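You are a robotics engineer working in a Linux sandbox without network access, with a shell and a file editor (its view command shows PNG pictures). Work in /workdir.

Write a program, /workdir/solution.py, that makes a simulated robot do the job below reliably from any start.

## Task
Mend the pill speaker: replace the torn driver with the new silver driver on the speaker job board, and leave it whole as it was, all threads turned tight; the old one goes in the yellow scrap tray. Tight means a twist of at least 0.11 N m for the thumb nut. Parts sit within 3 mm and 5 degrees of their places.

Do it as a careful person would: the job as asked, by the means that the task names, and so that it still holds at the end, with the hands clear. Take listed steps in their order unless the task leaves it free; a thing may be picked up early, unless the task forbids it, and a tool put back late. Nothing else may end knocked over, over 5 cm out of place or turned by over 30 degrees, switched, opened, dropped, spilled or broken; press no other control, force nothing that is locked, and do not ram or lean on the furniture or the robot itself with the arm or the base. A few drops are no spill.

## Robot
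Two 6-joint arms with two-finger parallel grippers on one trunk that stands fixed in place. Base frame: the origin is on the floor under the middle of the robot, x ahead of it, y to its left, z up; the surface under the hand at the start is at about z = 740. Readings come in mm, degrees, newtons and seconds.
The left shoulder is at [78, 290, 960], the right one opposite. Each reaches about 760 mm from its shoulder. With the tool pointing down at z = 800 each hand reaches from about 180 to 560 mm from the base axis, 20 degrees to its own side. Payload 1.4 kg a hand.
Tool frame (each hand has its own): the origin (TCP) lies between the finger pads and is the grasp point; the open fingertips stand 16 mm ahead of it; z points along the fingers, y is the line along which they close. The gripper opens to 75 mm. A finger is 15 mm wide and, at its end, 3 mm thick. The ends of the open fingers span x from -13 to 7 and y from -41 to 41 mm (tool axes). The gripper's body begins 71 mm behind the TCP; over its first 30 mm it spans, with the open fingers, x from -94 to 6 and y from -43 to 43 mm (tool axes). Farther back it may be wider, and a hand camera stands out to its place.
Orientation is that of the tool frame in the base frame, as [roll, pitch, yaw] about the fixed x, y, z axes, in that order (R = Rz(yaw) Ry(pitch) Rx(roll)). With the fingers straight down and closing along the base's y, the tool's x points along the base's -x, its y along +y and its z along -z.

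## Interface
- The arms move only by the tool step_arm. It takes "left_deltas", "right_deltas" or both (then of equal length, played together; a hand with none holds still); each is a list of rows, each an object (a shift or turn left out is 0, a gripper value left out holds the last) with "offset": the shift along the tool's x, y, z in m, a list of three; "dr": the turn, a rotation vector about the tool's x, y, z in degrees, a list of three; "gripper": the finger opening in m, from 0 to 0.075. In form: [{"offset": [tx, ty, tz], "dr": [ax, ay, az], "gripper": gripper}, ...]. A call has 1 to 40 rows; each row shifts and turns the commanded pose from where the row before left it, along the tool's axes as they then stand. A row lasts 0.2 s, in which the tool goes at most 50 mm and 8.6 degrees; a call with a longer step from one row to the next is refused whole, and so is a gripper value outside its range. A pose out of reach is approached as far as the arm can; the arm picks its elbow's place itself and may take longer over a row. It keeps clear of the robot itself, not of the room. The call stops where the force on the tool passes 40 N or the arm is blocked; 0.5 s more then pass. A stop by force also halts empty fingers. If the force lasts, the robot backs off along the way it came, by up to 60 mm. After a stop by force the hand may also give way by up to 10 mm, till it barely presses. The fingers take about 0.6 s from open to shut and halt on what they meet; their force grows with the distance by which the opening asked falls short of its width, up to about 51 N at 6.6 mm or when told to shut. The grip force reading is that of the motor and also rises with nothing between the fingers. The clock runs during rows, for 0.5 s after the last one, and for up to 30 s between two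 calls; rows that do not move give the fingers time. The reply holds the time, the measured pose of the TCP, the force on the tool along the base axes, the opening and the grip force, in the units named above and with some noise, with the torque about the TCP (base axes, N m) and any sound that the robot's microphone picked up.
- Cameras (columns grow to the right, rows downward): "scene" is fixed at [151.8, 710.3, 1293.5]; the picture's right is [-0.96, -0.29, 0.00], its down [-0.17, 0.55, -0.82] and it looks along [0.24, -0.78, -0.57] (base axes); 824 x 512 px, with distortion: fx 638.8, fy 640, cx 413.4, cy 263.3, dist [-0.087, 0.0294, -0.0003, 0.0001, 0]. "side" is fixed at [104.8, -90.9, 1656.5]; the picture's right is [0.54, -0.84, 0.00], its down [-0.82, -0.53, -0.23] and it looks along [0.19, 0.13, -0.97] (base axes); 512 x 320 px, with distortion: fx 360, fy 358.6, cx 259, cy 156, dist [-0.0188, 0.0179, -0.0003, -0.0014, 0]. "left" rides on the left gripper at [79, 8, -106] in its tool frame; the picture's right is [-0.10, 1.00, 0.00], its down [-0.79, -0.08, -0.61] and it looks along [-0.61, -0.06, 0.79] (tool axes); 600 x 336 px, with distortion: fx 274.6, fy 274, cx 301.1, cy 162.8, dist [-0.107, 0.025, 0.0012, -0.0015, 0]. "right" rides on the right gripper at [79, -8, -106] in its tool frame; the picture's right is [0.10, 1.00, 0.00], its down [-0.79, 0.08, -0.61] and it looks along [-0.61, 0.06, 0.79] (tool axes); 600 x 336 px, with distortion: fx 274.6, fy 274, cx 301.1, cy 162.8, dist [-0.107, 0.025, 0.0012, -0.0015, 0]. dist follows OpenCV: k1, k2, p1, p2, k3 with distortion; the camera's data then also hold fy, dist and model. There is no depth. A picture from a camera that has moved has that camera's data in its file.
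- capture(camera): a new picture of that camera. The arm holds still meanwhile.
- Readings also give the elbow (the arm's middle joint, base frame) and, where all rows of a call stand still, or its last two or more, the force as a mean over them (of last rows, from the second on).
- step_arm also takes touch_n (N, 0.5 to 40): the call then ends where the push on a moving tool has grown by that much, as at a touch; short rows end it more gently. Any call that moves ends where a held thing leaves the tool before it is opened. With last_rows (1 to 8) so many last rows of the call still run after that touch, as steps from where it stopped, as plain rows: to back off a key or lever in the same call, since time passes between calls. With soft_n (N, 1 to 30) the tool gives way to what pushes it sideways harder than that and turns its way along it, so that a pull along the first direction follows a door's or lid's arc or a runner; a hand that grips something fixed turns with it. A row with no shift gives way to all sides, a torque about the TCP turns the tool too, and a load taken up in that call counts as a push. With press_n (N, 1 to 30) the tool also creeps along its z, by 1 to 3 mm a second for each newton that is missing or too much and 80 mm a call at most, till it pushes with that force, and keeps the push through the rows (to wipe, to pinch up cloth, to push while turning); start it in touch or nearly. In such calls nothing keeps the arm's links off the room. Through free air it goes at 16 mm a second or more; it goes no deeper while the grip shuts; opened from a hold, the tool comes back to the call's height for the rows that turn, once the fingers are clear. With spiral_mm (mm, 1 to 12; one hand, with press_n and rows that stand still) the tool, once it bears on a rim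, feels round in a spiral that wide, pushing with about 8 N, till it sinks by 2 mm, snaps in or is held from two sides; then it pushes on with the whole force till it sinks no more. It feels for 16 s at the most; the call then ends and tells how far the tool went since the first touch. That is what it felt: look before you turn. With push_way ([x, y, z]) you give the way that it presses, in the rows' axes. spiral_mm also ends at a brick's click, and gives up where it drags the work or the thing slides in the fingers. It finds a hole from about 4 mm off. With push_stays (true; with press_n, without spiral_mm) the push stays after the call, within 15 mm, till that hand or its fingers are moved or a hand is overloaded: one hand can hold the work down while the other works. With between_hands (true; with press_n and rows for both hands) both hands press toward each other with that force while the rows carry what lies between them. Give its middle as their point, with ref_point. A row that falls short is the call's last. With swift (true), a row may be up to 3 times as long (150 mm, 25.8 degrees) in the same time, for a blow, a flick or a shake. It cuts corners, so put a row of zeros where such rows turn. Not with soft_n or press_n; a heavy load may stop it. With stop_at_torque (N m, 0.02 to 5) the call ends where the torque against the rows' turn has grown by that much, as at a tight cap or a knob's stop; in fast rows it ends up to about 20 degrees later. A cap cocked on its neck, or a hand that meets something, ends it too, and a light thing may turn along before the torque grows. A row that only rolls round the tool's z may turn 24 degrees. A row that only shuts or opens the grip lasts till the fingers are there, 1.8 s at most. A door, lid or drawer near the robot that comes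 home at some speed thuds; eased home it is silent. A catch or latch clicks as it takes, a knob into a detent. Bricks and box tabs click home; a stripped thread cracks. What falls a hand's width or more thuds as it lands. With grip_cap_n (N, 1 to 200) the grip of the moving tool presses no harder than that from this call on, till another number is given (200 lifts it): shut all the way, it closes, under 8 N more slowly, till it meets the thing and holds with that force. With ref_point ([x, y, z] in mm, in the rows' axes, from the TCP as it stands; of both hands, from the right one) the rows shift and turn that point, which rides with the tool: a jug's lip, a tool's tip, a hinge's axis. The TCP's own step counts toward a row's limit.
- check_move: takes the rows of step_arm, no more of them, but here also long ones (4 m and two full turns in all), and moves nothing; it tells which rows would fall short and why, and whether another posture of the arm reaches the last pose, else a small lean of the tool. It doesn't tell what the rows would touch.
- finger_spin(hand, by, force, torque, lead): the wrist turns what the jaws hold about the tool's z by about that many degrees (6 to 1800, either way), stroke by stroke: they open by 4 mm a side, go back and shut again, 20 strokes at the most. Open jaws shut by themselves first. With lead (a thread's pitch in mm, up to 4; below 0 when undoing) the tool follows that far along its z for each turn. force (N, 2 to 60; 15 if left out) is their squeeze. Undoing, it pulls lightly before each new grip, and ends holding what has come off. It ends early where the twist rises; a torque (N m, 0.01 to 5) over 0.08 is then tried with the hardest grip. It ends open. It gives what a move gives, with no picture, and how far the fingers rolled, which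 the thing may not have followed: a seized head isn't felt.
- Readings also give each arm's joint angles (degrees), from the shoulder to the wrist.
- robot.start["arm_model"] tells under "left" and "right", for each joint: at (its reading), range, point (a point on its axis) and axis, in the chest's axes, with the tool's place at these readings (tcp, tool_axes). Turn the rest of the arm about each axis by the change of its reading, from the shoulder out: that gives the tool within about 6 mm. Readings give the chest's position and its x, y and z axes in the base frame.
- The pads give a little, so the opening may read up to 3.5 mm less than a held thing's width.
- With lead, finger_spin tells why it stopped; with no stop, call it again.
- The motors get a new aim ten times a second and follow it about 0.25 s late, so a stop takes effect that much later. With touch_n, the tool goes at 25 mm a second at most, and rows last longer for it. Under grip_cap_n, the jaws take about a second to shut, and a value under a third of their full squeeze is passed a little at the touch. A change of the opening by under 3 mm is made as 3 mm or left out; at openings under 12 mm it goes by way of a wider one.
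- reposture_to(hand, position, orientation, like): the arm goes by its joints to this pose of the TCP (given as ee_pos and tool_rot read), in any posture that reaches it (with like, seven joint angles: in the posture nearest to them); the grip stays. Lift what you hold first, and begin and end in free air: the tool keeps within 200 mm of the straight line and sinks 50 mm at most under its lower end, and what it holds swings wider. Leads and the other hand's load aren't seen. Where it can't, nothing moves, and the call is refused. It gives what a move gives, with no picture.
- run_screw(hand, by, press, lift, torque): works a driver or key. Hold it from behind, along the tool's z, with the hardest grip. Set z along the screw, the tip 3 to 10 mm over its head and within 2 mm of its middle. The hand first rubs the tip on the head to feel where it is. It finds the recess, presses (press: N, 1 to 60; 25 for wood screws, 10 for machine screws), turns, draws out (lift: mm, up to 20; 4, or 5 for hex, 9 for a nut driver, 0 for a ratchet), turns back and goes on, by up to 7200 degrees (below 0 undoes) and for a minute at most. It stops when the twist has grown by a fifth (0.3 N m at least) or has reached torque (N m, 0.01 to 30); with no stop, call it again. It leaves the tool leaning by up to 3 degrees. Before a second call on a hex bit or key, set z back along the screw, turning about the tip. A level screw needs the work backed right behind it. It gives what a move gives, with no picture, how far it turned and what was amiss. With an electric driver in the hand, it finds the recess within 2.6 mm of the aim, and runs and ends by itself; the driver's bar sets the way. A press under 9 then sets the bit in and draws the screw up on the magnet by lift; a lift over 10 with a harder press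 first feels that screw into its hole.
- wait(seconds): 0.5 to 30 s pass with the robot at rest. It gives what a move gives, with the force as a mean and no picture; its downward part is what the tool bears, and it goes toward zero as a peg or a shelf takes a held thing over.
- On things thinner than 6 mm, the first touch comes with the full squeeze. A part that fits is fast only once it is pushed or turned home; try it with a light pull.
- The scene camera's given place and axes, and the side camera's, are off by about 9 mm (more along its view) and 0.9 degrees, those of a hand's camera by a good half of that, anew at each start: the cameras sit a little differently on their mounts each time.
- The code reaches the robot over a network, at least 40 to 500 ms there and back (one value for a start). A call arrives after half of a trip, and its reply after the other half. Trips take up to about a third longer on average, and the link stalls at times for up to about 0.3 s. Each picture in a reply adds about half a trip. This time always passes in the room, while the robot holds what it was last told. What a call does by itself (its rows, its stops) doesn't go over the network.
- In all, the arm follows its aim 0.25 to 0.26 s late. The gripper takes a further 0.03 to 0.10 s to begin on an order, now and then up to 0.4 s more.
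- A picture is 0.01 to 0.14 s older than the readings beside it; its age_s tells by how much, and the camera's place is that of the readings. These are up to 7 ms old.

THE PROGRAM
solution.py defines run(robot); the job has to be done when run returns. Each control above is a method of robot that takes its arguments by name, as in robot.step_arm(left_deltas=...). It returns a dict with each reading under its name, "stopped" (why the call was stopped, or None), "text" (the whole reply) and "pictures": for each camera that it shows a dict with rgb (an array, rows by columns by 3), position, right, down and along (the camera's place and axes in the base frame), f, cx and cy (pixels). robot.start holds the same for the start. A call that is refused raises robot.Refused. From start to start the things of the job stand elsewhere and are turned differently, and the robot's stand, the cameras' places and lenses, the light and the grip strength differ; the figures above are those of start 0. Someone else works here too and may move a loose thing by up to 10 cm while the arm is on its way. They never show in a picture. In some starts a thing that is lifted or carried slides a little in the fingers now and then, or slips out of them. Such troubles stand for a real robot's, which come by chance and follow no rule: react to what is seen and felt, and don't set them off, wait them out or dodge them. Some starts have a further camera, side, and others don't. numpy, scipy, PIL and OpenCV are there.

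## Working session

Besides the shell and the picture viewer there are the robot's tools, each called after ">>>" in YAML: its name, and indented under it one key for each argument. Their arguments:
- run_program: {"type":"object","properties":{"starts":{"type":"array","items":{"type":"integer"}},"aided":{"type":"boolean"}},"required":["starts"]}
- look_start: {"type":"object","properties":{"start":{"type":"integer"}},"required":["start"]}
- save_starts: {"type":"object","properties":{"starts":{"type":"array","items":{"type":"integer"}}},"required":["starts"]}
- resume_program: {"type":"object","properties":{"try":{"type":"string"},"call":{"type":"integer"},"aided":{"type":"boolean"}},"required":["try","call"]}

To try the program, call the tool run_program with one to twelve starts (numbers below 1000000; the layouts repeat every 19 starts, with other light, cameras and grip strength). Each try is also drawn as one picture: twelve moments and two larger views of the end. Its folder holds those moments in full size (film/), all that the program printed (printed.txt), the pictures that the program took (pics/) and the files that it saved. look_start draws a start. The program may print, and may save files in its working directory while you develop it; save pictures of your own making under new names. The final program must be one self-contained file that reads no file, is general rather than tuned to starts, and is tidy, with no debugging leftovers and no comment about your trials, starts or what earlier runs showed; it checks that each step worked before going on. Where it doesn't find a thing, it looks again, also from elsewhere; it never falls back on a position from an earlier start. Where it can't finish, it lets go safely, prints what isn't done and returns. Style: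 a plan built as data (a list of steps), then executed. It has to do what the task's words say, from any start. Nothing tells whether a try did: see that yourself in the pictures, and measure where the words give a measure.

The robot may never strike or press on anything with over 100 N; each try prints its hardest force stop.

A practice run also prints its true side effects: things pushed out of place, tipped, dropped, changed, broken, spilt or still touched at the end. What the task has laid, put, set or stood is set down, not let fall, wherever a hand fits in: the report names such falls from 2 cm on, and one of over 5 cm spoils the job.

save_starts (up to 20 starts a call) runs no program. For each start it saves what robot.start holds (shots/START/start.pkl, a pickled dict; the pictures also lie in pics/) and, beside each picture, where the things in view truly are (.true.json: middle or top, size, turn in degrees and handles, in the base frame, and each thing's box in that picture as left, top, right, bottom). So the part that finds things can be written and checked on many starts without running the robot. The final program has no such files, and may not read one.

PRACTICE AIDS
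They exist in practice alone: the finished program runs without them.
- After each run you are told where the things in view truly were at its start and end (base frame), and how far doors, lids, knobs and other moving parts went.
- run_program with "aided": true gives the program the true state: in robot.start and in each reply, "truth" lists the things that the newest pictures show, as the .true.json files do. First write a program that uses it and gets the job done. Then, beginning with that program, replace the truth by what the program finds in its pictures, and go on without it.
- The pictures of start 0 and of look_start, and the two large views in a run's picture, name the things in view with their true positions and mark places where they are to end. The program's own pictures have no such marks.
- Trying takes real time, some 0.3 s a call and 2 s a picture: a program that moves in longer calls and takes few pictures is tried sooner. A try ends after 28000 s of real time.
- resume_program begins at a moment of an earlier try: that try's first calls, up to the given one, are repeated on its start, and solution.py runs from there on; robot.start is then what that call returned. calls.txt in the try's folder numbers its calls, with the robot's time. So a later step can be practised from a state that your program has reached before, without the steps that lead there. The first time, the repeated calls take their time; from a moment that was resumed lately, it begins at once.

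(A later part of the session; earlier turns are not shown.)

```bash
cd /workdir; cat src/10_geom.py src/20_view.py src/25_fit.py
```

```text
from collections import namedtuple

import cv2
import numpy as np
from scipy import ndimage as ndi
from scipy.optimize import least_squares
from scipy.spatial import cKDTree
from scipy.spatial.transform import Rotation

inv = np.linalg.inv
norm = np.linalg.norm


class Trouble(Exception):
    """A step could not be done."""


class Blocked(Trouble):
    """An arm didn't get where it was sent."""


# ---------------------------------------------------------------- poses (4 x 4, mm, degrees)

def pose_of(position, rotation):
    pose = np.eye(4)
    pose[:3, :3], pose[:3, 3] = rotation, position
    return pose


def at(x=0.0, y=0.0, z=0.0, yaw=0.0):
    """Pose of a level thing; arrays give a stack of poses."""
    x, y, z, yaw = np.broadcast_arrays(x, y, z, np.radians(yaw))
    pose = np.zeros(x.shape + (4, 4))
    pose[..., 0, 0] = pose[..., 1, 1] = np.cos(yaw)
    pose[..., 1, 0], pose[..., 0, 1] = np.sin(yaw), -np.sin(yaw)
    pose[..., 2, 2] = pose[..., 3, 3] = 1
    pose[..., :3, 3] = np.stack([x, y, z], -1)
    return pose


def hand_at(x=0.0, y=0.0, z=0.0, heading=0.0, lean=0.0):
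    """Tool pointing down, its camera looking toward heading, its fingers leaning that way."""
    tilt = Rotation.from_euler("y", 180 - lean, degrees=True).as_matrix()
    return at(x, y, z, heading) @ pose_of(0, tilt)


def yaw_of(pose):
    return np.degrees(np.arctan2(pose[..., 1, 0], pose[..., 0, 0]))


def heading_of(tool):
    return np.degrees(np.arctan2(-tool[..., 0, 1], tool[..., 1, 1]))


def tilt_of(pose):
    return np.degrees(np.arccos(np.clip(pose[2, 2], -1, 1)))


def levelled(pose, z):
    return at(pose[0, 3], pose[1, 3], z, yaw_of(pose))


def raised(pose, height):
    return at(z=height) @ pose


def placed(pose, points):
    return np.asarray(points, float) @ pose[:3, :3].T + pose[:3, 3]


def gap(start, end):
    """Shift and rotation vector from one pose to another, along the base axes."""
    turn = end[..., :3, :3] @ np.swapaxes(start[..., :3, :3], -1, -2)
    vector = Rotation.from_matrix(turn.reshape(-1, 3, 3)).as_rotvec(degrees=True)
    return np.concatenate([end[..., :3, 3] - start[..., :3, 3], vector.reshape(turn.shape[:-1])], -1)


def nudged(pose, step):
    """The pose moved by a step as gap gives it."""
    turn = Rotation.from_rotvec(step[3:], degrees=True).as_matrix()
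    return pose_of(pose[:3, 3] + step[:3], turn @ pose[:3, :3])


def wrapped(angle, period=360.0):
    return (angle + period / 2) % period - period / 2


class Chain:
    """The six moving joints of an arm, as the robot's own model gives them."""
    USED = [0, 1, 3, 4, 5, 6]

    def __init__(self, model, chest):
        self.zero = np.array(model["at"])[self.USED]
        self.low, self.high = np.array(model["range"])[self.USED].T
        self.points = placed(chest, model["point"])[self.USED]
        axes = np.array(model["axis"])[self.USED] @ chest[:3, :3].T
        self.axes = axes / norm(axes, axis=1)[:, None]
        self.tool = chest @ pose_of(model["tcp"], Rotation.from_matrix(np.array(model["tool_axes"]).T).as_matrix())
        self.twists = np.zeros((6, 4, 4))
        for twist, axis, point in zip(self.twists, self.axes, self.points):
            twist[:3, :3], twist[:3, 3] = np.cross(np.eye(3), axis), np.cross(point, axis)

    def forward(self, joints):
        """Tool pose and its change per degree of each joint; joints may be a stack."""
        angles = np.radians(joints - self.zero)[..., None, None]
        pose, axes, points = np.broadcast_to(np.eye(4), angles.shape[:-3] + (4, 4)), [], []
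        for k, twist in enumerate(self.twists):
            axes.append(pose[..., :3, :3] @ self.axes[k])
            points.append(pose[..., :3, :3] @ self.points[k] + pose[..., :3, 3])
            angle = angles[..., k, :, :]
            pose = pose @ (np.eye(4) + np.sin(angle) * twist + (1 - np.cos(angle)) * (twist @ twist))
        pose = pose @ self.tool
        axes, points = np.stack(axes, -2), np.stack(points, -2)
        shifts = np.radians(np.cross(axes, pose[..., None, :3, 3] - points))
        return pose, np.swapaxes(np.concatenate([shifts, axes], -1), -1, -2)

    def inverse(self, goal, joints, rounds=12):
        """Joints for a pose, found from the given ones on, and how far they miss it."""
        weight = np.array([1, 1, 1, 3, 3, 3.0])
        joints = np.broadcast_to(joints, goal.shape[:-2] + (6,)).astype(float)
        for _ in range(rounds):
            pose, slope = self.forward(joints)
            miss, slope = gap(pose, goal) * weight, slope * weight[:, None]
            if abs(miss).max() < 1e-3:
                break
            back = np.swapaxes(slope, -1, -2)
            step = np.linalg.solve(back @ slope + 0.003 * np.eye(6), back @ miss[..., None])[..., 0]
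            joints = joints + step / np.maximum(1, abs(step).max(-1, keepdims=True) / 25)
        return joints, norm(miss, axis=-1)


# ---------------------------------------------------------------- pictures

class View:
    """A picture with its lens and the camera's pose."""

    def __init__(self, picture, pose):
        self.rgb, self.pose = picture["rgb"], pose
        self.lens = np.array([[picture["f"], 0, picture["cx"]], [0, picture["fy"], picture["cy"]], [0, 0, 1]])
        self.dist = np.array(picture["dist"], float)
        self.log = np.log(self.rgb.astype(np.float32) + 30)
        self.free = np.ones(self.rgb.shape[:2], np.uint8)

    def pixels(self, points):
        local = (np.asarray(points, float) - self.pose[:3, 3]) @ self.pose[:3, :3]
        depth = np.maximum(local[..., 2], 1e-3)
        x, y = np.clip(local[..., 0] / depth, -3, 3), np.clip(local[..., 1] / depth, -3, 3)
        k1, k2, p1, p2 = self.dist[:4]
        r = x * x + y * y
        gain = 1 + k1 * r + k2 * r * r
        bent = np.stack([x * gain + 2 * p1 * x * y + p2 * (r + 2 * x * x),
                         y * gain + 2 * p2 * x * y + p1 * (r + 2 * y * y)], -1)
        return bent * np.diag(self.lens)[:2] + self.lens[:2, 2]

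    def on_plane(self, pixels, plane):
        """Where the rays through the pixels meet the xy plane of a pose: x and y in that pose's frame."""
        flat = cv2.undistortPointsIter(np.asarray(pixels, float).reshape(-1, 1, 2), self.lens, self.dist,
                                       None, None, (3, 30, 1e-8))[:, 0]
        camera = inv(plane) @ self.pose
        rays = np.c_[flat, np.ones(len(flat))] @ camera[:3, :3].T
        return camera[:2, 3] - rays[:, :2] * (camera[2, 3] / np.minimum(rays[:, 2:], -1e-3))

    def sample(self, image, pixels):
        """Values of an image of this view at pixels given as rows x columns x 2."""
        return cv2.remap(image, pixels.astype(np.float32), None, cv2.INTER_LINEAR)

    def shows(self, pixels):
        spots = np.round(pixels).astype(int)
        height, width = self.free.shape
        inside = ((spots >= 2) & (spots < [width - 2, height - 2])).all(-1)
        return inside & (self.free[spots[..., 1].clip(0, height - 1), spots[..., 0].clip(0, width - 1)] > 0)

    def hide(self, points, margin=2):
        """Take the outline of a convex body out of the usable part of the picture."""
        hull = cv2.convexHull(np.round(self.pixels(points)).astype(np.int32))
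        cv2.fillConvexPoly(self.free, hull, 0)
        cv2.polylines(self.free, [hull], True, 0, 2 * margin + 1)

    def from_above(self, plane, half_x, half_y, step):
        """The picture laid onto a plane (first index along its x), and which cells it shows."""
        x, y = np.meshgrid(np.arange(-half_x, half_x + 1e-6, step), np.arange(-half_y, half_y + 1e-6, step),
                           indexing="ij")
        pixels = self.pixels(placed(plane, np.stack([x, y, 0 * x], -1)))
        return self.sample(self.log, pixels), self.shows(pixels)


def rises(view, colour, pixels, normals, reach):
    """Along each normal: the offset and the height of the steepest rise of a colour (None: of any change)."""
    offsets = np.arange(-reach - 2, reach + 2.01, 0.5)
    profile = view.sample(view.log, pixels[:, None] + normals[:, None] * offsets[:, None])
    slope = ndi.gaussian_filter1d(profile, 1.4, axis=1, order=1)[:, 3:-3]
    slope = norm(slope, axis=2) / 3 ** 0.5 if colour is None else slope @ colour
    rows, best = np.arange(len(slope)), slope[:, 1:-1].argmax(1) + 1
    before, peak, after = slope[rows, best - 1], slope[rows, best], slope[rows, best + 1]
    offset = offsets[3:-3][best] + 0.25 * (before - after) / np.minimum(before - 2 * peak + after, -1e-6)
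    return offset, np.where((peak >= before) & (peak >= after), peak, 0)


# The outline of a finger as its own camera sees it: x, thickness from the inner face, z.
FINGER = np.array([[5.29, 22.25, -47.34], [5.23, 7.45, -11.82], [5.10, 2.95, 14.15], [6.18, 0, 15.29],
                   [-6.07, 0.08, 15.97], [-19.03, 0, 0.66], [-34.77, 1.12, -16.34], [-49.14, 2.08, -32.34]])
FINGER_SPOTS = [np.linspace(*span) for span in ((.05, .9, 10), (.1, .88, 8), (.5, .5, 1), (.25, .8, 4),
                                                (.2, .9, 4), (.1, .9, 4), (.1, .9, 4))]


def finger_edges(width):
    """Points on the outlines of both fingers in the tool frame, and the outlines' directions."""
    legs = np.diff(FINGER, axis=0)
    points = np.vstack([start + spots[:, None] * leg for start, leg, spots in zip(FINGER, legs, FINGER_SPOTS)])
    ways = np.repeat(legs / norm(legs, axis=1)[:, None], [len(spots) for spots in FINGER_SPOTS], axis=0)
    points[:, 1] += width / 2
    mirror = np.array([1, -1, 1])
    return np.vstack([points, points * mirror]), np.vstack([ways, -ways * mirror])


def fit_mount(shots, nominal):
    """The camera's pose in the tool frame from (view, opening) pairs, and the share of edges that agree."""
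    state = np.zeros(7)
    for reach in (30, 20, 10, 6, 4, 3, 2, 2):
        found = []
        for view, width in shots:
            view.pose = nudged(nominal, state[:6])
            points, ways = finger_edges(width)
            pixels = view.pixels(points)
            along = view.pixels(points + 0.1 * ways) - pixels
            normals = along[:, ::-1] * [-1, 1] / norm(along, axis=1)[:, None]
            offset, height = rises(view, np.ones(3) / 3, pixels, normals, reach)
            found.append((view, points, pixels + normals * offset[:, None], normals, height > 0.03))

        def misses(values):
            result = []
            for view, points, targets, normals, good in found:
                view.pose = nudged(nominal, values[:6])
                result.append((((view.pixels(points) - targets) * normals).sum(1) + values[6])[good])
            return np.concatenate(result + [values * [.03, .03, .03, .2, .2, .2, 1]])

        state = least_squares(misses, state, loss="soft_l1", f_scale=max(0.3, reach / 10), max_nfev=8).x
    agree = (abs(misses(state)[:-7]) < 0.6).sum() / sum(len(item[1]) for item in found)
    return nudged(nominal, state[:6]), agree


HOLE_PITCH = np.array([5.755, 6.145])


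def dark_dots(view):
    """Middles of the small round dark spots of a picture."""
    grey = np.log(view.rgb.astype(np.float32).mean(2) + 8)
    pit = cv2.GaussianBlur(grey, (0, 0), 2.6) - cv2.GaussianBlur(grey, (0, 0), 1.1)
    y, x = np.nonzero(((pit == ndi.maximum_filter(pit, 5)) & (pit > 0.05) & (view.free > 0))[3:-3, 3:-3])
    y, x = y + 3, x + 3
    xx, yy = pit[y, x + 1] - 2 * pit[y, x] + pit[y, x - 1], pit[y + 1, x] - 2 * pit[y, x] + pit[y - 1, x]
    xy = (pit[y + 1, x + 1] + pit[y - 1, x - 1] - pit[y + 1, x - 1] - pit[y - 1, x + 1]) / 4
    gx, gy = (pit[y, x + 1] - pit[y, x - 1]) / 2, (pit[y + 1, x] - pit[y - 1, x]) / 2
    det = xx * yy - xy ** 2
    keep = det > 0.15 * (xx + yy) ** 2
    det = np.where(keep, det, 1)
    return np.c_[x - (yy * gx - xy * gy) / det, y - (xx * gy - xy * gx) / det][keep]


def hole_lattice(view, guess):
    """The grille's holes near a guess of its top: their places on the grille and their pixels, or None."""
    pixels = dark_dots(view)
    if len(pixels) < 50:
        return None
    flat = view.on_plane(pixels, guess)
    near = norm(flat, axis=1) < 200
    pixels, flat = pixels[near], flat[near]
    if len(flat) < 50:
        return None
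    distance, neighbour = cKDTree(flat).query(flat, 5)
    inner = np.nonzero((abs(distance[:, 1:] - 6) < 1.4).all(1))[0]
    if len(inner) < 10:
        return None
    seed = inner[np.argmin(norm(flat[inner] - np.median(flat[inner], 0), axis=1))]
    inner = inner[norm(flat[inner] - flat[seed], axis=1) < 90]
    links = (flat[neighbour[inner, 1:]] - flat[inner, None]).reshape(-1, 2) @ [1, 1j]
    angle = np.angle(((links / abs(links)) ** 4).sum()) / 4
    grid = (flat - flat[seed]) @ [1, 1j] * np.exp(-1j * angle) / np.median(distance[inner, 1:])
    if grid[inner].imag.std() > grid[inner].real.std():
        grid = grid * (1j if angle > 0 else -1j)
    grid = np.c_[grid.real, grid.imag]
    for radius in (1.6, 2.6, 4.5, 8, 14, 30):
        cells = np.round(grid)
        good = (norm(grid - cells, axis=1) < 0.25) & (norm(cells, axis=1) < radius)
        if good.sum() < 5:
            return None
        if radius < 3:
            lifted = np.c_[flat, np.ones(len(flat))]
            grid = lifted @ np.linalg.lstsq(lifted[good], cells[good], rcond=None)[0]
        else:
            mapping = cv2.findHomography(flat[good], cells[good])[0]
            if mapping is None:
                return None
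            grid = cv2.perspectiveTransform(flat[None], mapping)[0]
    good = norm(grid - np.round(grid), axis=1) < 0.12
    cells, pixels, options = np.round(grid[good]), pixels[good], []
    for shift in np.ndindex(29, 5):
        shifted = cells + shift - (14, 2)
        size = abs(shifted)
        fits = (size[:, 0] <= 13) & (size[:, 1] <= 2) & (size.sum(1) < 15)
        options.append((fits.sum() + 0.2 * (fits & (size[:, 0] == 13)).sum(), shifted[fits], pixels[fits]))
    options.sort(key=lambda option: -option[0])
    score, cells, pixels = options[0]
    if score - options[1][0] < 0.3 or len(cells) < 60:
        return None
    return np.c_[cells * HOLE_PITCH, np.zeros(len(cells))], pixels


def sight_grille(view, guess):
    """The pose of the grille's top and that measurement's weight matrix in the camera's frame, or None."""
    holes = hole_lattice(view, guess)
    if holes is None:
        return None
    points, pixels = holes
    _, turn, shift = cv2.solvePnP(points, pixels, view.lens, view.dist)
    seen = view.pose @ pose_of(shift[:, 0], cv2.Rodrigues(turn)[0])
    if norm(view.pixels(placed(seen, points)) - pixels, axis=1).mean() > 0.5 or tilt_of(seen) > 30:
        return None
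    seen = inv(view.pose) @ seen

    def project(pose):
        return view.pixels(placed(view.pose @ pose, points)).ravel()

    slope = np.array([project(nudged(seen, step)) - project(seen) for step in 0.01 * np.eye(6)]).T / 0.01
    spread = inv(slope.T @ slope) * 0.2 ** 2 + np.diag([.4, .4, .4, .2, .2, .1]) ** 2
    top = view.pose @ seen
    return top @ at(yaw=180 * (top[:2, 0] @ guess[:2, 0] < 0)), inv(np.linalg.cholesky(spread))


# ---------------------------------------------------------------- fitting shapes to pictures

def disc(radius, z, x=0.0, y=0.0):
    angles = np.linspace(0, 2 * np.pi, 32, endpoint=False) + np.pi / 32
    return np.c_[x + radius * np.cos(angles), y + radius * np.sin(angles), np.full(32, float(z))]


def slab(length, width, radius, z):
    """A level rectangle with rounded corners."""
    points = disc(radius, z)
    points[:, :2] += np.sign(points[:, :2]) * [length / 2 - radius, width / 2 - radius]
    return points


class Edge:
    """The outline of a convex solid, and the colour that rises on the way out of it (None: any change).

    With side 1 or -1, only the part that faces the camera or faces away from it shows."""

    def __init__(self, solid, colour=None, side=0):
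        self.solid, self.colour, self.side = solid, colour, side


def outline(view, pose, edge):
    """Points about 3 pixels apart on an edge, their pixels and the outward normals."""
    solid = edge.solid
    local = placed(inv(view.pose) @ pose, solid)
    flat = local[:, :2] / np.maximum(local[:, 2:], 5) * view.lens[0, 0]
    order = cv2.convexHull(flat.astype(np.float32), returnPoints=False)[:, 0]
    order = np.r_[order, order[0]]
    run = np.r_[0, np.cumsum(norm(np.diff(flat[order], axis=0), axis=1))]
    stops = np.linspace(0, run[-1], int(np.clip(run[-1] / 3, 10, 200)), endpoint=False)
    points, ahead = (np.array([np.interp(stops + step, run, column) for column in solid[order].T]).T
                     for step in (0, 0.3))
    pixels = view.pixels(placed(pose, points))
    along = view.pixels(placed(pose, ahead)) - pixels
    normals = along[:, ::-1] * [1, -1] / (norm(along, axis=1)[:, None] + 1e-9)
    facing = ((view.pixels(placed(pose, points - [0, 0, 1])) - pixels) * normals).sum(1)
    keep = facing * edge.side >= 0.3 * abs(edge.side)
    return points[keep], pixels[keep], normals[keep]


def seek_shape(view, guess, edges, span, swing, allowed=None):
    """The pose, up to span mm and swing degrees from a guess, that has most of its edges on the picture's."""
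    step = 0.6 if span < 20 else 1.5
    plane = guess @ at(z=max(np.median(edge.solid[:, 2]) for edge in edges))
    spots, ways, colours = [], [], []
    for edge in edges:
        _, pixels, normals = outline(view, guess, edge)
        keep = view.shows(pixels) | (span >= 20)
        if keep.sum() > 1:
            pixels, normals = pixels[keep][::2], normals[keep][::2]
            spots.append(view.on_plane(pixels, plane) @ [1, 1j])
            along = view.on_plane(pixels + normals[:, ::-1] * [-0.2, 0.2], plane) @ [1, 1j] - spots[-1]
            ways.append(np.angle(along * 1j))
            colours += [edge.colour] * len(pixels)
    if not spots:
        return guess, 0.0
    spots, ways = np.concatenate(spots) / step, np.concatenate(ways)
    rim, half = int(abs(spots).max()) + 2, int(span / step)
    flat, shown = view.from_above(plane, (rim + half) * step, (rim + half) * step, step)
    slope = [ndi.gaussian_filter(flat, (1.2, 1.2, 0), order=order) * 1.2 for order in ((1, 0, 0), (0, 1, 0))]
    shown, strengths, best = ndi.binary_erosion(shown, iterations=3), {}, (guess, -1.0)

    def strength(colour, way):
        if (id(colour), way) not in strengths:
            cos, sin = np.cos(way * np.pi / 12), np.sin(way * np.pi / 12)
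            across, along = slope[0] * cos + slope[1] * sin, slope[1] * cos - slope[0] * sin
            across, along = (norm(part, axis=2) / 3 ** 0.5 if colour is None else part @ colour
                             for part in (across, along))
            rise = np.maximum(across - abs(along), 0)
            strengths[id(colour), way] = np.where(shown, rise / (rise + 0.04), 0.12).astype(np.float32)
        return strengths[id(colour), way]

    turns = int(np.radians(swing) * rim / 1.5)
    for turn in np.radians(swing) * np.arange(-turns, turns + 1) / max(turns, 1):
        score = np.zeros((2 * half + 1, 2 * half + 1), np.float32)
        for spot, way, colour in zip(spots * np.exp(1j * turn), np.round((ways + turn) * 12 / np.pi) % 24, colours):
            i, j = rim + round(spot.real), rim + round(spot.imag)
            score += strength(colour, way)[i:i + 2 * half + 1, j:j + 2 * half + 1]
        if allowed is not None:
            score *= allowed
        i, j = np.unravel_index(score.argmax(), score.shape)
        if score[i, j] / len(spots) > best[1]:
            best = guess @ at((i - half) * step, (j - half) * step, 0, np.degrees(turn)), score[i, j] / len(spots)
    return best


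def fit_shape(view, start, edges, spread, reach=3):
    """Move a pose till the edges lie on the picture's own; returns it and the share of edges that agree.

    spread tells how far the pose may be off along and about its own axes."""
    state, pose, agree = np.zeros(6 + len(edges)), start, 0.0

    def moved(values):
        return start @ nudged(np.eye(4), values[:6] * spread)

    for reach in [size for size in (12, 8, 5, 3, 2, 1.5, 1.5) if size <= reach]:
        slopes, misses, total = [], [], 0
        poses = [moved(state[:6] + step) for step in 0.01 * np.eye(6)]
        for k, edge in enumerate(edges):
            points, pixels, normals = outline(view, pose, edge)
            if not len(points):
                continue
            swell = 0.4 * np.eye(len(edges))[k]
            pixels = pixels + normals * (swell @ state[6:])
            offset, height = rises(view, edge.colour, pixels, normals, reach)
            shown = view.shows(pixels)
            good = shown & (height > 0.015) & view.shows(pixels + normals * offset[:, None])
            before = view.pixels(placed(pose, points[good]))
            shifts = [((view.pixels(placed(other, points[good])) - before) * normals[good]).sum(1) / 0.01
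                      for other in poses]
            slopes.append(np.c_[np.array(shifts).T, np.tile(swell, (good.sum(), 1))])
            misses.append(offset[good])
            total += shown.sum()
        slope, miss = np.vstack(slopes), np.concatenate(misses)
        if len(miss) < 10:
            return pose, 0.0
        step = 0 * state
        for scale in np.geomspace(reach, max(0.7, reach / 5), 5):
            weight = min(1, 100 / len(miss)) / max(1, reach / 4) / (1 + ((miss - slope @ step) / scale) ** 2) ** 2
            step = np.linalg.solve(slope.T * weight @ slope + np.eye(len(state)), slope.T @ (weight * miss) - state)
        state = state + step
        pose, agree = moved(state), (abs(miss - slope @ step) < 0.8).sum() / max(total, 25)
    return pose, agree
```

```bash
cd /workdir; cat src/27_map.py src/30_arm.py src/40_parts.py src/50_bench.py
```

```text
# ---------------------------------------------------------------- a map of the bench

BOARD = 749.0
MAP, MAP_HALF, CELL = at(420, 70, BOARD), (240, 480), 3.0


def map_points():
    x, y = np.meshgrid(*(np.arange(-half, half + 1e-6, CELL) for half in MAP_HALF), indexing="ij")
    return placed(MAP, np.stack([x, y, 0 * x], -1))


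def fused(views, height=0):
    """Per map cell, at a height over the board: brightness, warmth and greenness beyond the board's own."""
    flats = [view.from_above(raised(MAP, height), *MAP_HALF, CELL) for view in views]
    colours = np.ma.array([np.ma.array(flat @ np.array([DARK, BLUE, [-0.5, 1, -0.5]]).T, mask=np.dstack([~shown] * 3))
                           for flat, shown in flats])
    middle = (abs(map_points()[..., :2] - [390, 70]) < [85, 220]).all(-1)
    for side in {view.arm for view in views}:
        own = [view.arm == side for view in views]
        colours[own] -= np.ma.median(colours[own][:, middle].reshape(-1, 3), axis=0)
    return np.ma.median(colours, axis=0).filled(np.nan)


def blobs(mask, least, smooth=3):
    """Rectangles round the patches of a map that cover so many square mm: pose, length, width; largest first."""
    labels, _ = ndi.label(ndi.binary_opening(mask, np.ones((smooth, smooth))))
    areas, found = np.bincount(labels.ravel())[1:] * CELL ** 2, []
    for index in np.argsort(-areas)[:(areas >= least).sum()]:
        cells = np.argwhere(labels == index + 1) * CELL - MAP_HALF
        (x, y), (length, width), yaw = cv2.minAreaRect(cells.astype(np.float32))
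        if length < width:
            length, width, yaw = width, length, yaw + 90
        found.append((MAP @ at(x, y, 0, yaw % 180), length + CELL, width + CELL))
    return found


# ---------------------------------------------------------------- arms

FRICTION = np.array([0.3, 0.85, 0.85, 0.6, 0.65, 0.55])     # degrees a joint trails its aim, as a rule
STIFFNESS = np.radians([80, 80, 80, 10, 10, 10])            # N m per degree
POSTURE = np.array([0, 30, 75, 72, 90, 0.0])
STILL = {"offset": [0, 0, 0]}
WRIST = np.array([-44, 0, -190.0])                          # in the tool frame
PLAY = np.array([0.17, 0.04, 0.02, 0.03, 0.06, 0.03])       # degrees a link trails its motor


def tool_reading(reply, side):
    return pose_of(reply[side + "_ee_pos"],
                   Rotation.from_euler("xyz", reply[side + "_tool_rot"], degrees=True).as_matrix())


def camera_reading(picture):
    axes = np.array([picture["right"], picture["down"], picture["along"]]).T
    return pose_of(picture["position"], Rotation.from_matrix(axes).as_matrix())


class Arm:
    """One arm: its readings, its calibration, and moves that allow for its soft joints."""

    def __init__(self, robot, side):
        start = robot.start
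        self.robot, self.side, self.sign = robot, side, 1 if side == "left" else -1
        self.chain = Chain(start["arm_model"][side], pose_of(start["chest position"], np.array(start["chest axes"]).T))
        self.set_errors(np.zeros((3, 6)))
        self.mount = self.given_mount = inv(tool_reading(start, side)) @ camera_reading(start["pictures"][side])
        self.load, self.droop, self.friction = np.zeros(6), np.zeros(6), FRICTION.copy()
        self.other = self.part = None
        self.unsure = self.learned = self.parked = False
        self.note(start)
        self.aim = self.joints

    def note(self, reply):
        joints = np.array(reply[self.side + "_joint angles"])[Chain.USED]
        self.joints = self.chain.inverse(tool_reading(reply, self.side), joints)[0]
        if reply.get("stopped"):
            self.aim, self.unsure = self.joints, True
        self.width = reply[self.side + "_width"]
        self.twist = reply[self.side + "_moment"][2]

    def call(self, control, **arguments):
        reply = control(**arguments)
        self.note(reply)
        self.other.note(reply)
        return reply

    # -- where the links truly are

    def set_errors(self, errors):
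        """Rows, each in units of its likely size: the joints' offsets, their sag, the shift of the arm's base."""
        self.errors = errors
        middle = at(400, 0, 800)
        self.base = middle @ nudged(np.eye(4), errors[2] * [20, 20, 20, 0.5, 0.5, 0.5]) @ inv(middle)

    def strain(self, joints):
        """How hard the wrist's weight bears on each joint, compared with the usual posture."""
        pose, slope = self.chain.forward(joints)
        lever = pose[..., None, :3, :3] @ np.array([-44, 0, -110.0])
        weight = np.degrees(slope[..., 2, :]) + np.cross(np.swapaxes(slope[..., 3:, :], -1, -2), lever)[..., 2]
        return weight / 100 + [0, 4, 2.6, 0, 0, 0]

    def links(self, joints, strain=None):
        strain = self.strain(joints) if strain is None else strain
        return joints + self.errors[0] * [0.6, 0.7, 0.7, 3, 1.5, 3] + self.errors[1] * strain * 0.3

    def trail(self):
        return PLAY * np.clip((self.aim - self.joints) / 0.3, -1, 1)

    @property
    def pose(self):
        return self.base @ self.chain.forward(self.links(self.joints) - self.trail())[0]

    def solve(self, poses, start=None):
        """Joint readings at which the tool truly stands at the poses, and the degrees left to the limits."""
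        if start is None:
            start = np.broadcast_to(POSTURE, poses.shape[:-2] + (6,)).copy()
            bearing = self.bearing(poses @ np.r_[WRIST, 1])
            start[..., 0] = bearing * self.chain.axes[0, 2]
            start[..., 5] = wrapped(bearing - heading_of(poses)) * self.chain.axes[0, 2]
        links, miss = self.chain.inverse(inv(self.base) @ poses, start)
        joints = 2 * links - self.links(links)
        joints += links - self.links(joints)
        room = np.minimum(joints - self.chain.low, self.chain.high - joints)
        room[..., 2] -= 15
        return joints, np.where(miss < 0.5, room.min(-1), -90)

    # -- moving

    def bend(self, joints, load):
        """How far the aim must lead the joints for the tool to give a force (N) and a torque (N m)."""
        slope = self.chain.forward(joints)[1]
        return np.einsum("...ij,i->...j", slope, load * np.r_[[np.degrees(1e-3)] * 3, 1, 1, 1]) / STIFFNESS

    def rows(self, aims, grip=None, swift=False):
        """Rows for step_arm that take the aim through these joint values."""
        rows, poses = [], self.chain.forward(np.vstack([self.aim, aims]))[0]
        for before, after in zip(poses, poses[1:]):
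            whole = gap(before, after)
            parts = int(max(norm(whole[:3]) / 48, norm(whole[3:]) / 8.3) / (3 if swift else 1)) + 1
            for part in range(parts):
                axes = nudged(before, whole * part / parts)[:3, :3]
                rows.append({"offset": (whole[:3] @ axes / parts / 1000).tolist(),
                             "dr": (whole[3:] @ axes / parts).tolist()})
        if grip is not None:
            rows[0]["gripper"] = grip / 1000
        self.aim, self.parked = aims[-1], False
        return rows

    def lead(self, poses):
        """Aims that take the tool through the poses, ahead of its friction and its load."""
        joints, room = self.solve(np.array(poses))
        if room[0] < -60:
            joints[0], room[0] = self.joints, 0
        met = np.nonzero(room > -60)[0]
        if room[-1] < -5 or np.diff(met).max() > 8:
            raise Trouble(f"the {self.side} arm can't reach {poses[-1][:3, 3].round()}")
        joints = np.array([np.interp(np.arange(len(poses)), met, column[met]) for column in joints.T]).T
        way, ways, reached = np.clip((self.aim - self.joints - self.droop) / self.friction, -1, 1), [], joints[0]
        for target in joints[1:]:
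            moves = abs(target - reached) > 0.04
            way, reached = np.where(moves, np.sign(target - reached), way), np.where(moves, target, reached)
            ways.append(way)
        self.way = np.where(abs(joints[-1] - joints[max(-3, -len(joints))]) > 0.4, way, 0)
        aims = joints + np.array(ways[:1] + ways) * (self.friction + PLAY) + self.droop + self.bend(joints, self.load)
        return np.clip(aims, self.chain.low + 0.5, self.chain.high - 0.5)

    def bearing(self, point):
        way = np.asarray(point)[..., :2] - self.chain.points[0, :2]
        return np.degrees(np.arctan2(way[..., 1], way[..., 0]))

    def line(self, start, end, speed):
        """Poses after start up to end, so many mm apart, turning the way that the wrist can."""
        first, last = (self.bearing(pose[:3, 3]) + wrapped(heading_of(pose) - self.bearing(pose[:3, 3]))
                       for pose in (start, end))
        rest = gap(start, nudged(end, np.r_[0, 0, 0, 0, 0, first - last]))
        count = int(max(norm(rest[:3]) / speed, (norm(rest[3:]) + abs(last - first)) / min(7, speed / 3))) + 1
        return [nudged(nudged(start, rest * share), np.r_[0, 0, 0, 0, 0, (last - first) * share])
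                for share in np.arange(1, count + 1) / count]

    def path(self, goals, speed):
        poses = [self.pose]
        for goal in goals:
            poses += self.line(poses[-1], goal, speed)
        return self.lead(poses)

    def send(self, rows, rest=1, **options):
        rows = rows + [STILL] * rest
        for first in range(0, len(rows), 40):
            reply = self.call(self.robot.step_arm, **{self.side + "_deltas": rows[first:first + 40]}, **options)
            if reply["stopped"]:
                if "stop_at_torque" in options and "torque" in reply["stopped"]:
                    return True
                raise Trouble(f"the {self.side} arm {reply['stopped'].split(';')[0]}")
        return False

    def reset(self):
        """Tell the arm to stand where it is, so that its aim is known again."""
        pose = self.chain.forward(self.joints)[0]
        joints = self.joints
        self.call(self.robot.reposture_to, hand=self.side, position=pose[:3, 3].tolist(),
                  orientation=Rotation.from_matrix(pose[:3, :3]).as_euler("xyz", degrees=True).tolist(),
                  like=np.insert(joints, 2, 0).tolist())
        self.aim, self.unsure = joints, False

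    def move(self, *goals, speed=35, grip=None, rest=1, free=True):
        """Go through the goals; in free air, learn from the end how far the joints trail."""
        self.send(self.rows(self.path(goals, speed), grip), rest)
        if free and rest:
            surprise = np.clip(self.lag() - self.way * self.friction, -0.5, 0.5)
            self.droop = self.droop + 0.12 * surprise * abs(self.way)
            self.friction = np.maximum(0.1, self.friction + 0.12 * surprise * self.way)

    def lag(self):
        """How far friction keeps the joints from their aim, with the tool in free air."""
        lag = self.aim - self.joints - self.droop - self.bend(self.joints, self.load)
        if (abs(lag) - self.friction).max() > 2:
            self.reset()
            raise Blocked(f"the {self.side} arm is held back")
        return lag

    def approach(self, goal, tolerance):
        """Come down onto a pose, with every joint running in, and again with a trim till it is met."""
        target, above = self.solve(np.array([goal, raised(goal, 12)]))[0]
        way = np.where(target - above < -0.2, -1, 1)
        run = way * np.maximum(abs(target - above), [0.6, 0.6, 0.6, 1, 1, 1])
        middle, ahead, trim = target + self.droop + self.bend(target, self.load), way * (self.friction + PLAY), 0
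        for attempt in range(6):
            back = middle - run - ahead
            self.send(self.rows(np.array([(self.aim + back) / 2, back, back]
                                         + [middle + ahead + trim - run * share for share in (0.75, 0.5, 0.25, 0)])))
            self.lag()
            miss = gap(goal, self.pose)
            if max(norm(miss[:2]), abs(miss[2]) / 3, 1.5 * norm(miss[3:])) < tolerance * (1 + attempt / 8):
                break
            trim = np.clip(trim + (1 if attempt == 0 else 0.6) * (target - self.joints + self.trail()), -1, 1)

    def onward(self, drop, speed=3):
        """Go on straight down, keeping each joint's lead."""
        start = self.pose
        joints = self.solve(np.array([start] + self.line(start, raised(start, -drop), speed)))[0]
        self.send(self.rows(self.aim + joints[1:] - joints[0]))

    def rise(self, height):
        """Go up; at the end of the arm's reach, toward the shoulder too."""
        pose = self.pose
        inward = (self.chain.points[0] - pose[:3, 3])[:2]
        goals = at(*np.outer(inward / norm(inward), [0, 10, 25, 50]), height) @ pose
        self.move(goals[(self.solve(goals)[1] > 0).argmax()], speed=8, free=False)

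    def pushing(self, joints, force):
        """Rows that make the tool, held at these joints, push upward with a force (downward below 0)."""
        aim = joints + self.droop + self.bend(joints, np.array([0, 0, force, 0, 0, 0.0]))
        return self.rows(self.aim + np.outer([0.25, 0.5, 0.75, 1], aim - self.aim))

    def grip(self, width, force=200):
        self.send([{"gripper": width / 1000}], rest=0, grip_cap_n=force)

    # -- looking

    def look(self):
        """A picture of the hand's camera, with the gripper masked out."""
        picture = self.robot.capture(camera=self.side)["pictures"][self.side]
        self.joints = self.chain.inverse(camera_reading(picture) @ inv(self.given_mount), self.joints)[0]
        tool = self.pose
        view = View(picture, tool @ self.mount)
        view.tool, view.joints, view.trail, view.arm = tool, self.joints, self.trail(), self.side
        outline = np.vstack([FINGER, [[5, 0, -50], [5, 30, -62], [-55, 25, -62]]]) + [0, self.width / 2, 0]
        for side in (1, -1):
            view.hide(placed(tool, outline[:7] * [1, side, 1]))
            view.hide(placed(tool, outline[[0, 1, 6, 7, 8, 9, 10]] * [1, side, 1]))
        view.free[258:, 100:500] = 0
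        return view


# ---------------------------------------------------------------- the parts
# A part's frame has its origin in the middle of its underside, and x along its length.

GRILLE_TOP = BOARD + 60
STUD_X, DRIVER_X, STUD_TOP = 92.8, 47.8, 54.7
DARK, PALE = np.ones(3) / 3, -np.ones(3) / 3
BRASS, BLUE, GREEN = np.array([-0.6, -0.2, 0.8]), np.array([1, 0, -1.0]), np.array([1, -1, 0.0])

HOLES, STUDS = (DRIVER_X, -DRIVER_X), (STUD_X, -STUD_X)

NUT_EDGES = [Edge(np.vstack([disc(10.2, 0), disc(10.2, 10)]), BRASS)]
DRIVER_EDGES = [Edge(np.vstack([disc(19, 23), disc(18.3, 24.3), disc(16.7, 25)]), DARK), Edge(slab(46, 46, 4.5, 23))] + [
    Edge(disc(1.7, 23, x, y), DARK) for x in (-18, 18) for y in (-18, 18)]
GASKET_EDGES = [Edge(np.vstack([slab(212, 50, 25, 0), slab(212, 50, 25, 5)]), BLUE)] + [
    Edge(disc(19.8, z, x), -BLUE, side) for x in HOLES for z, side in ((0, -1), (5, 1))]
PLATE_EDGES = [Edge(slab(212, 50, 25, 4)), Edge(slab(212, 50, 25, 0), None, 1), Edge(slab(30, 12, 0.5, 13))] + [
    Edge(disc(19.8, z, x), None, side) for x in HOLES for z, side in ((0, -1), (4, 0))] + [Edge(disc(3, 4, x)) for x in STUDS]
UNDER_PLATE_EDGES = [Edge(slab(212, 50, 25, 35.7), BLUE, 1)] + [Edge(disc(19.8, 35.7, x), -BLUE, -1) for x in HOLES]
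TRAY_EDGES = [Edge(np.vstack([slab(100, 85, 8, 0), slab(100, 85, 8, 20)]), BRASS)]
CIRCUIT_EDGES = [Edge(slab(34, 38.5, 0.5, 27.3), GREEN)]


def shifted(edges, pose):
    return [Edge(placed(pose, edge.solid), edge.colour, edge.side) for edge in edges]


def stud_edges(low, colour):
    return [Edge(np.vstack([disc(2.5, low, x), disc(2.5, STUD_TOP - 1.2, x), disc(1.4, STUD_TOP, x)]), colour)
            for x in STUDS]


class Part:
    """A thing of the job: its shape, how it is gripped, and where it is now."""

    def __init__(self, name, size, edges=None, across=0, tips=0, headings=(), back=0, force=30, weight=0.0,
                 seat=None, entry=0):
        self.name, self.size, self.edges, self.weight = name, size, edges, weight
        self.across, self.force = across, force     # the width that the fingers grip, and how hard
        self.tips, self.headings, self.back = tips, headings, back      # where the fingertips go, and which ways round
        self.seat, self.entry = seat, entry         # its place in the housing, and the height at which it is free of it
        self.seated, self.seen = seat is not None, name == "speaker"     # seen: from close by
        self.pose = self.held = self.spot = None    # when loose; in the tool frame when held; the spot kept for it
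        self.long, self.round = size[0] > 2 * size[1], size[0] < 30
        self.swing = 0 if self.round else 45 if size[0] == size[1] else 90     # a wider turn shows nothing new
        self.opening, self.hover = min(75, across + 22), max(40, size[2] - tips + 18)

    def grasp(self, heading, lean=0):
        return at(yaw=heading) @ hand_at(-self.back, 0, self.tips + 4 + lean / 12, 0, lean) @ at(z=-12)

    def hull(self):
        length, width, height = self.size
        radius = width / 2 if self.long or self.round else 4
        return np.vstack([slab(length, width, radius, 0), slab(length, width, radius, height)])

    def spine(self):
        """Points and a radius, whose circles cover the ground that the part takes."""
        length, width, _ = self.size
        along = np.linspace(-1, 1, 7) * (length - width) / 2 if self.long else [0]
        return np.outer(along, [1, 0, 0]), width / 2 if self.long or self.round else 0.65 * width


class Nut(Part):
    """A thumb nut, and what is learned while it is turned."""

    def __init__(self, name, x):
        super().__init__(name, (20.4, 20.4, 10), NUT_EDGES, 20, 0, (0, 90, 180, 270), seat=at(x, 0, 45), entry=10)
        self.rise = 0.0     # how far up its stud it is
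        self.begin(at())

    def begin(self, pose):
        """Keep where the nut is to stay, and start anew on how far a stroke drags it and how a back swing lands."""
        self.home, self.walk, self.landing = pose[:2, 3], np.zeros(2), np.array([0, 0, 2.0])


def make_parts():
    along, across, square = (0, 180), (90, 270), (0, 90, 180, 270)
    driver = dict(size=(46, 46, 25), edges=DRIVER_EDGES, across=46, tips=16, headings=square, weight=0.5, entry=16)
    parts = [
        Part("speaker", (230, 58, 60), None, 58, 3, along, force=60, weight=6),
        Part("grille", (230, 58, 38), None, 58, 12, along, back=20, force=60, weight=1, seat=at(z=22), entry=24),
        Nut("first nut", STUD_X),
        Nut("second nut", -STUD_X),
        Part("plate", (212, 50, 13), PLATE_EDGES, 30, 5, across, weight=0.5, seat=at(z=40.7), entry=14),
        Part("gasket", (212, 50, 5), GASKET_EDGES, 50, -0.5, along, seat=at(z=35.7), entry=19),
        Part("good driver", seat=at(-DRIVER_X, 0, 12.6), **driver),
        Part("torn driver", seat=at(DRIVER_X, 0, 12.6), **driver),
        Part("new driver", **driver),
        Part("tray", (100, 85, 20), TRAY_EDGES)]
    return {part.name: part for part in parts}


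# ---------------------------------------------------------------- the bench, and moving over it

SHELF_X = 182                       # the robot's own base plate stands out over the bench this far
BODY = [(at(), (SHELF_X + 10, 600), 868), (at(78, 290), (60, 60), 1100), (at(78, -290), (60, 60), 1100)]
HOME = (270, 320, 960)
EASY = 20                           # so many mm or joint degrees to spare are enough


def placed_all(poses, points):
    return points @ np.swapaxes(poses[..., :3, :3], -1, -2) + poses[..., None, :3, 3]


def hand_points(opening):
    """The corners of the fingers, the gripper's body, its camera and the wrist, in the tool frame."""
    finger = np.array([[6, 3, 16], [-6, 3, 16], [5, 8, -12], [-25, 7, -6], [-49, 12, -32], [5, 22, -47]])
    side = np.vstack([finger + [0, opening / 2, 0], [[-94, 43, -71], [6, 55, -71], [100, 22, -95], [-44, 40, -190]]])
    return np.vstack([side, side * [1, -1, 1], [[0, 0, 16], [-49, 0, -32]]])


def beside(points, block):
    """How far points are from a block (pose, half length and width, top), seen from above."""
    pose, half, _ = block
    return norm((abs((points[..., :2] - pose[:2, 3]) @ pose[:2, :2]) - half).clip(0), axis=-1)


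class Bench:
    """The two arms, and what is known of the things before them."""

    def __init__(self, robot):
        self.robot = robot
        self.left, self.right = self.arms = Arm(robot, "left"), Arm(robot, "right")
        self.left.other, self.right.other = self.right, self.left
        self.parts, self.clutter = make_parts(), []
        self.speaker, self.grille, self.tray = (self.parts[name] for name in ("speaker", "grille", "tray"))
        self.board = self.worker = self.holder = self.place = self.origin = None
        self.sightings, self.stands, self.barred = [], [], []

    def where(self, part):
        if part.held is not None:
            return next(arm for arm in self.arms if arm.part is part).pose @ part.held
        return self.where(self.speaker) @ part.seat if part.seated else part.pose

    def loose(self):
        return [part for part in self.parts.values() if not part.seated and part.held is None and part.pose is not None]

    def housed(self, part):
        """Whether a part is in or on the housing."""
        spot = placed(inv(self.speaker.pose), self.where(part)[:3, 3])
        return part is not self.speaker and abs(spot[0]) < 115 and abs(spot[1]) < 29

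    def blocks(self, *skip, kept=False):
        """What stands on and round the board; with kept, also the spots kept for parts."""
        things = [(part, part.pose) for part in self.loose()]
        if kept:
            things += [(part, part.spot) for part in self.parts.values() if part.spot is not None]
        return BODY + self.clutter + [
            (pose, np.array(part.size[:2]) / 2, pose[2, 3] + part.size[2]) for part, pose in things if part not in skip]

    @staticmethod
    def room(points, blocks):
        """The least clearance of each set of points; being above a block counts threefold."""
        return np.min([np.maximum(beside(points, block), 3 * (points[..., 2] - block[2])).min(-1)
                       for block in blocks], 0)

    def reach(self, arm, tools, blocks, opening=75, hover=0):
        """What a hand has to spare at each tool pose: in its joints, round it, and for its camera's sight."""
        other = (at(HOME[0], -arm.sign * HOME[1]), (110, 80), 2000)
        ease = np.minimum(EASY, 2 * (placed_all(tools, arm.given_mount[None, :3, 3])[:, 0, 0] - SHELF_X + 12))
        ease = np.minimum(ease, arm.sign * placed_all(tools, WRIST[None])[:, 0, 1] + HOME[1] - 165)
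        ease[abs(wrapped(heading_of(tools) - arm.bearing(tools[:, :3, 3]))) > 125] = -90
        for pose in (pose for side, pose in self.barred if side == arm.side):
            ease[norm(tools[:, :2, 3] - pose[:2, 3], axis=1) + abs(wrapped(heading_of(tools) - heading_of(pose))) < 45] = -90
        for measure in (lambda poses: self.room(placed_all(poses, hand_points(opening)), blocks + [other]),
                        lambda poses: arm.solve(poses)[1], lambda poses: arm.solve(raised(poses, hover))[1] + 6):
            good = ease >= 0
            if good.any():
                ease[good] = np.minimum(ease[good], measure(tools[good]))
        return np.where(ease > 0, ease, -90)

    def travel(self, arm, goal, grip=None):
        """Take a hand to a pose, with the other one out of the way."""
        if arm.other.part is None:
            self.park(arm.other)
        self.cross(arm, goal, grip)

    def cross(self, arm, goal, grip=None):
        """Go to a pose over all that is in the way; what is carried stays as low as it can."""
        part, body = arm.part, hand_points(75)
        speed, margin = (45, 30) if part is None else (20, 12)
        if part is not None:
            length, width, _ = part.size
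            under = [[x, y, 0] for x in np.linspace(-length / 2, length / 2, 7) for y in (-width / 2, width / 2)]
            body = np.vstack([body, placed(part.held, under)])
        poses = np.array([arm.pose] + arm.line(arm.pose, goal, speed))
        points = placed_all(poses, body)
        floor = np.full(points.shape[:2], BOARD + (-4 if part is self.speaker else 18))
        for block in self.blocks():
            floor = np.where(beside(points, block) < 20, np.maximum(floor, block[2]), floor)
        lifts = ndi.maximum_filter1d((floor + margin - points[..., 2]).max(1).clip(0), 3)
        try:
            arm.move(*raised(poses, lifts), goal, speed=speed * 1.2, grip=grip)
        except Blocked:
            self.barred.append((arm.side, goal))
            raise
        if arm.unsure:
            arm.reset()
            arm.move(goal, speed=speed)

    def park(self, arm):
        if not arm.parked:
            self.cross(arm, hand_at(HOME[0], arm.sign * HOME[1], HOME[2]))
            arm.parked = True

    def together(self, rows):
        """Play rows, given by arm, on both arms at once."""
        length = max(len(part) for part in rows.values()) + 2
        reply = self.left.call(self.robot.step_arm, **{arm.side + "_deltas": part + [STILL] * (length - len(part))
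                                                       for arm, part in rows.items()})
        if reply["stopped"]:
            raise Trouble(f"the arms {reply['stopped'].split(';')[0]}")
```

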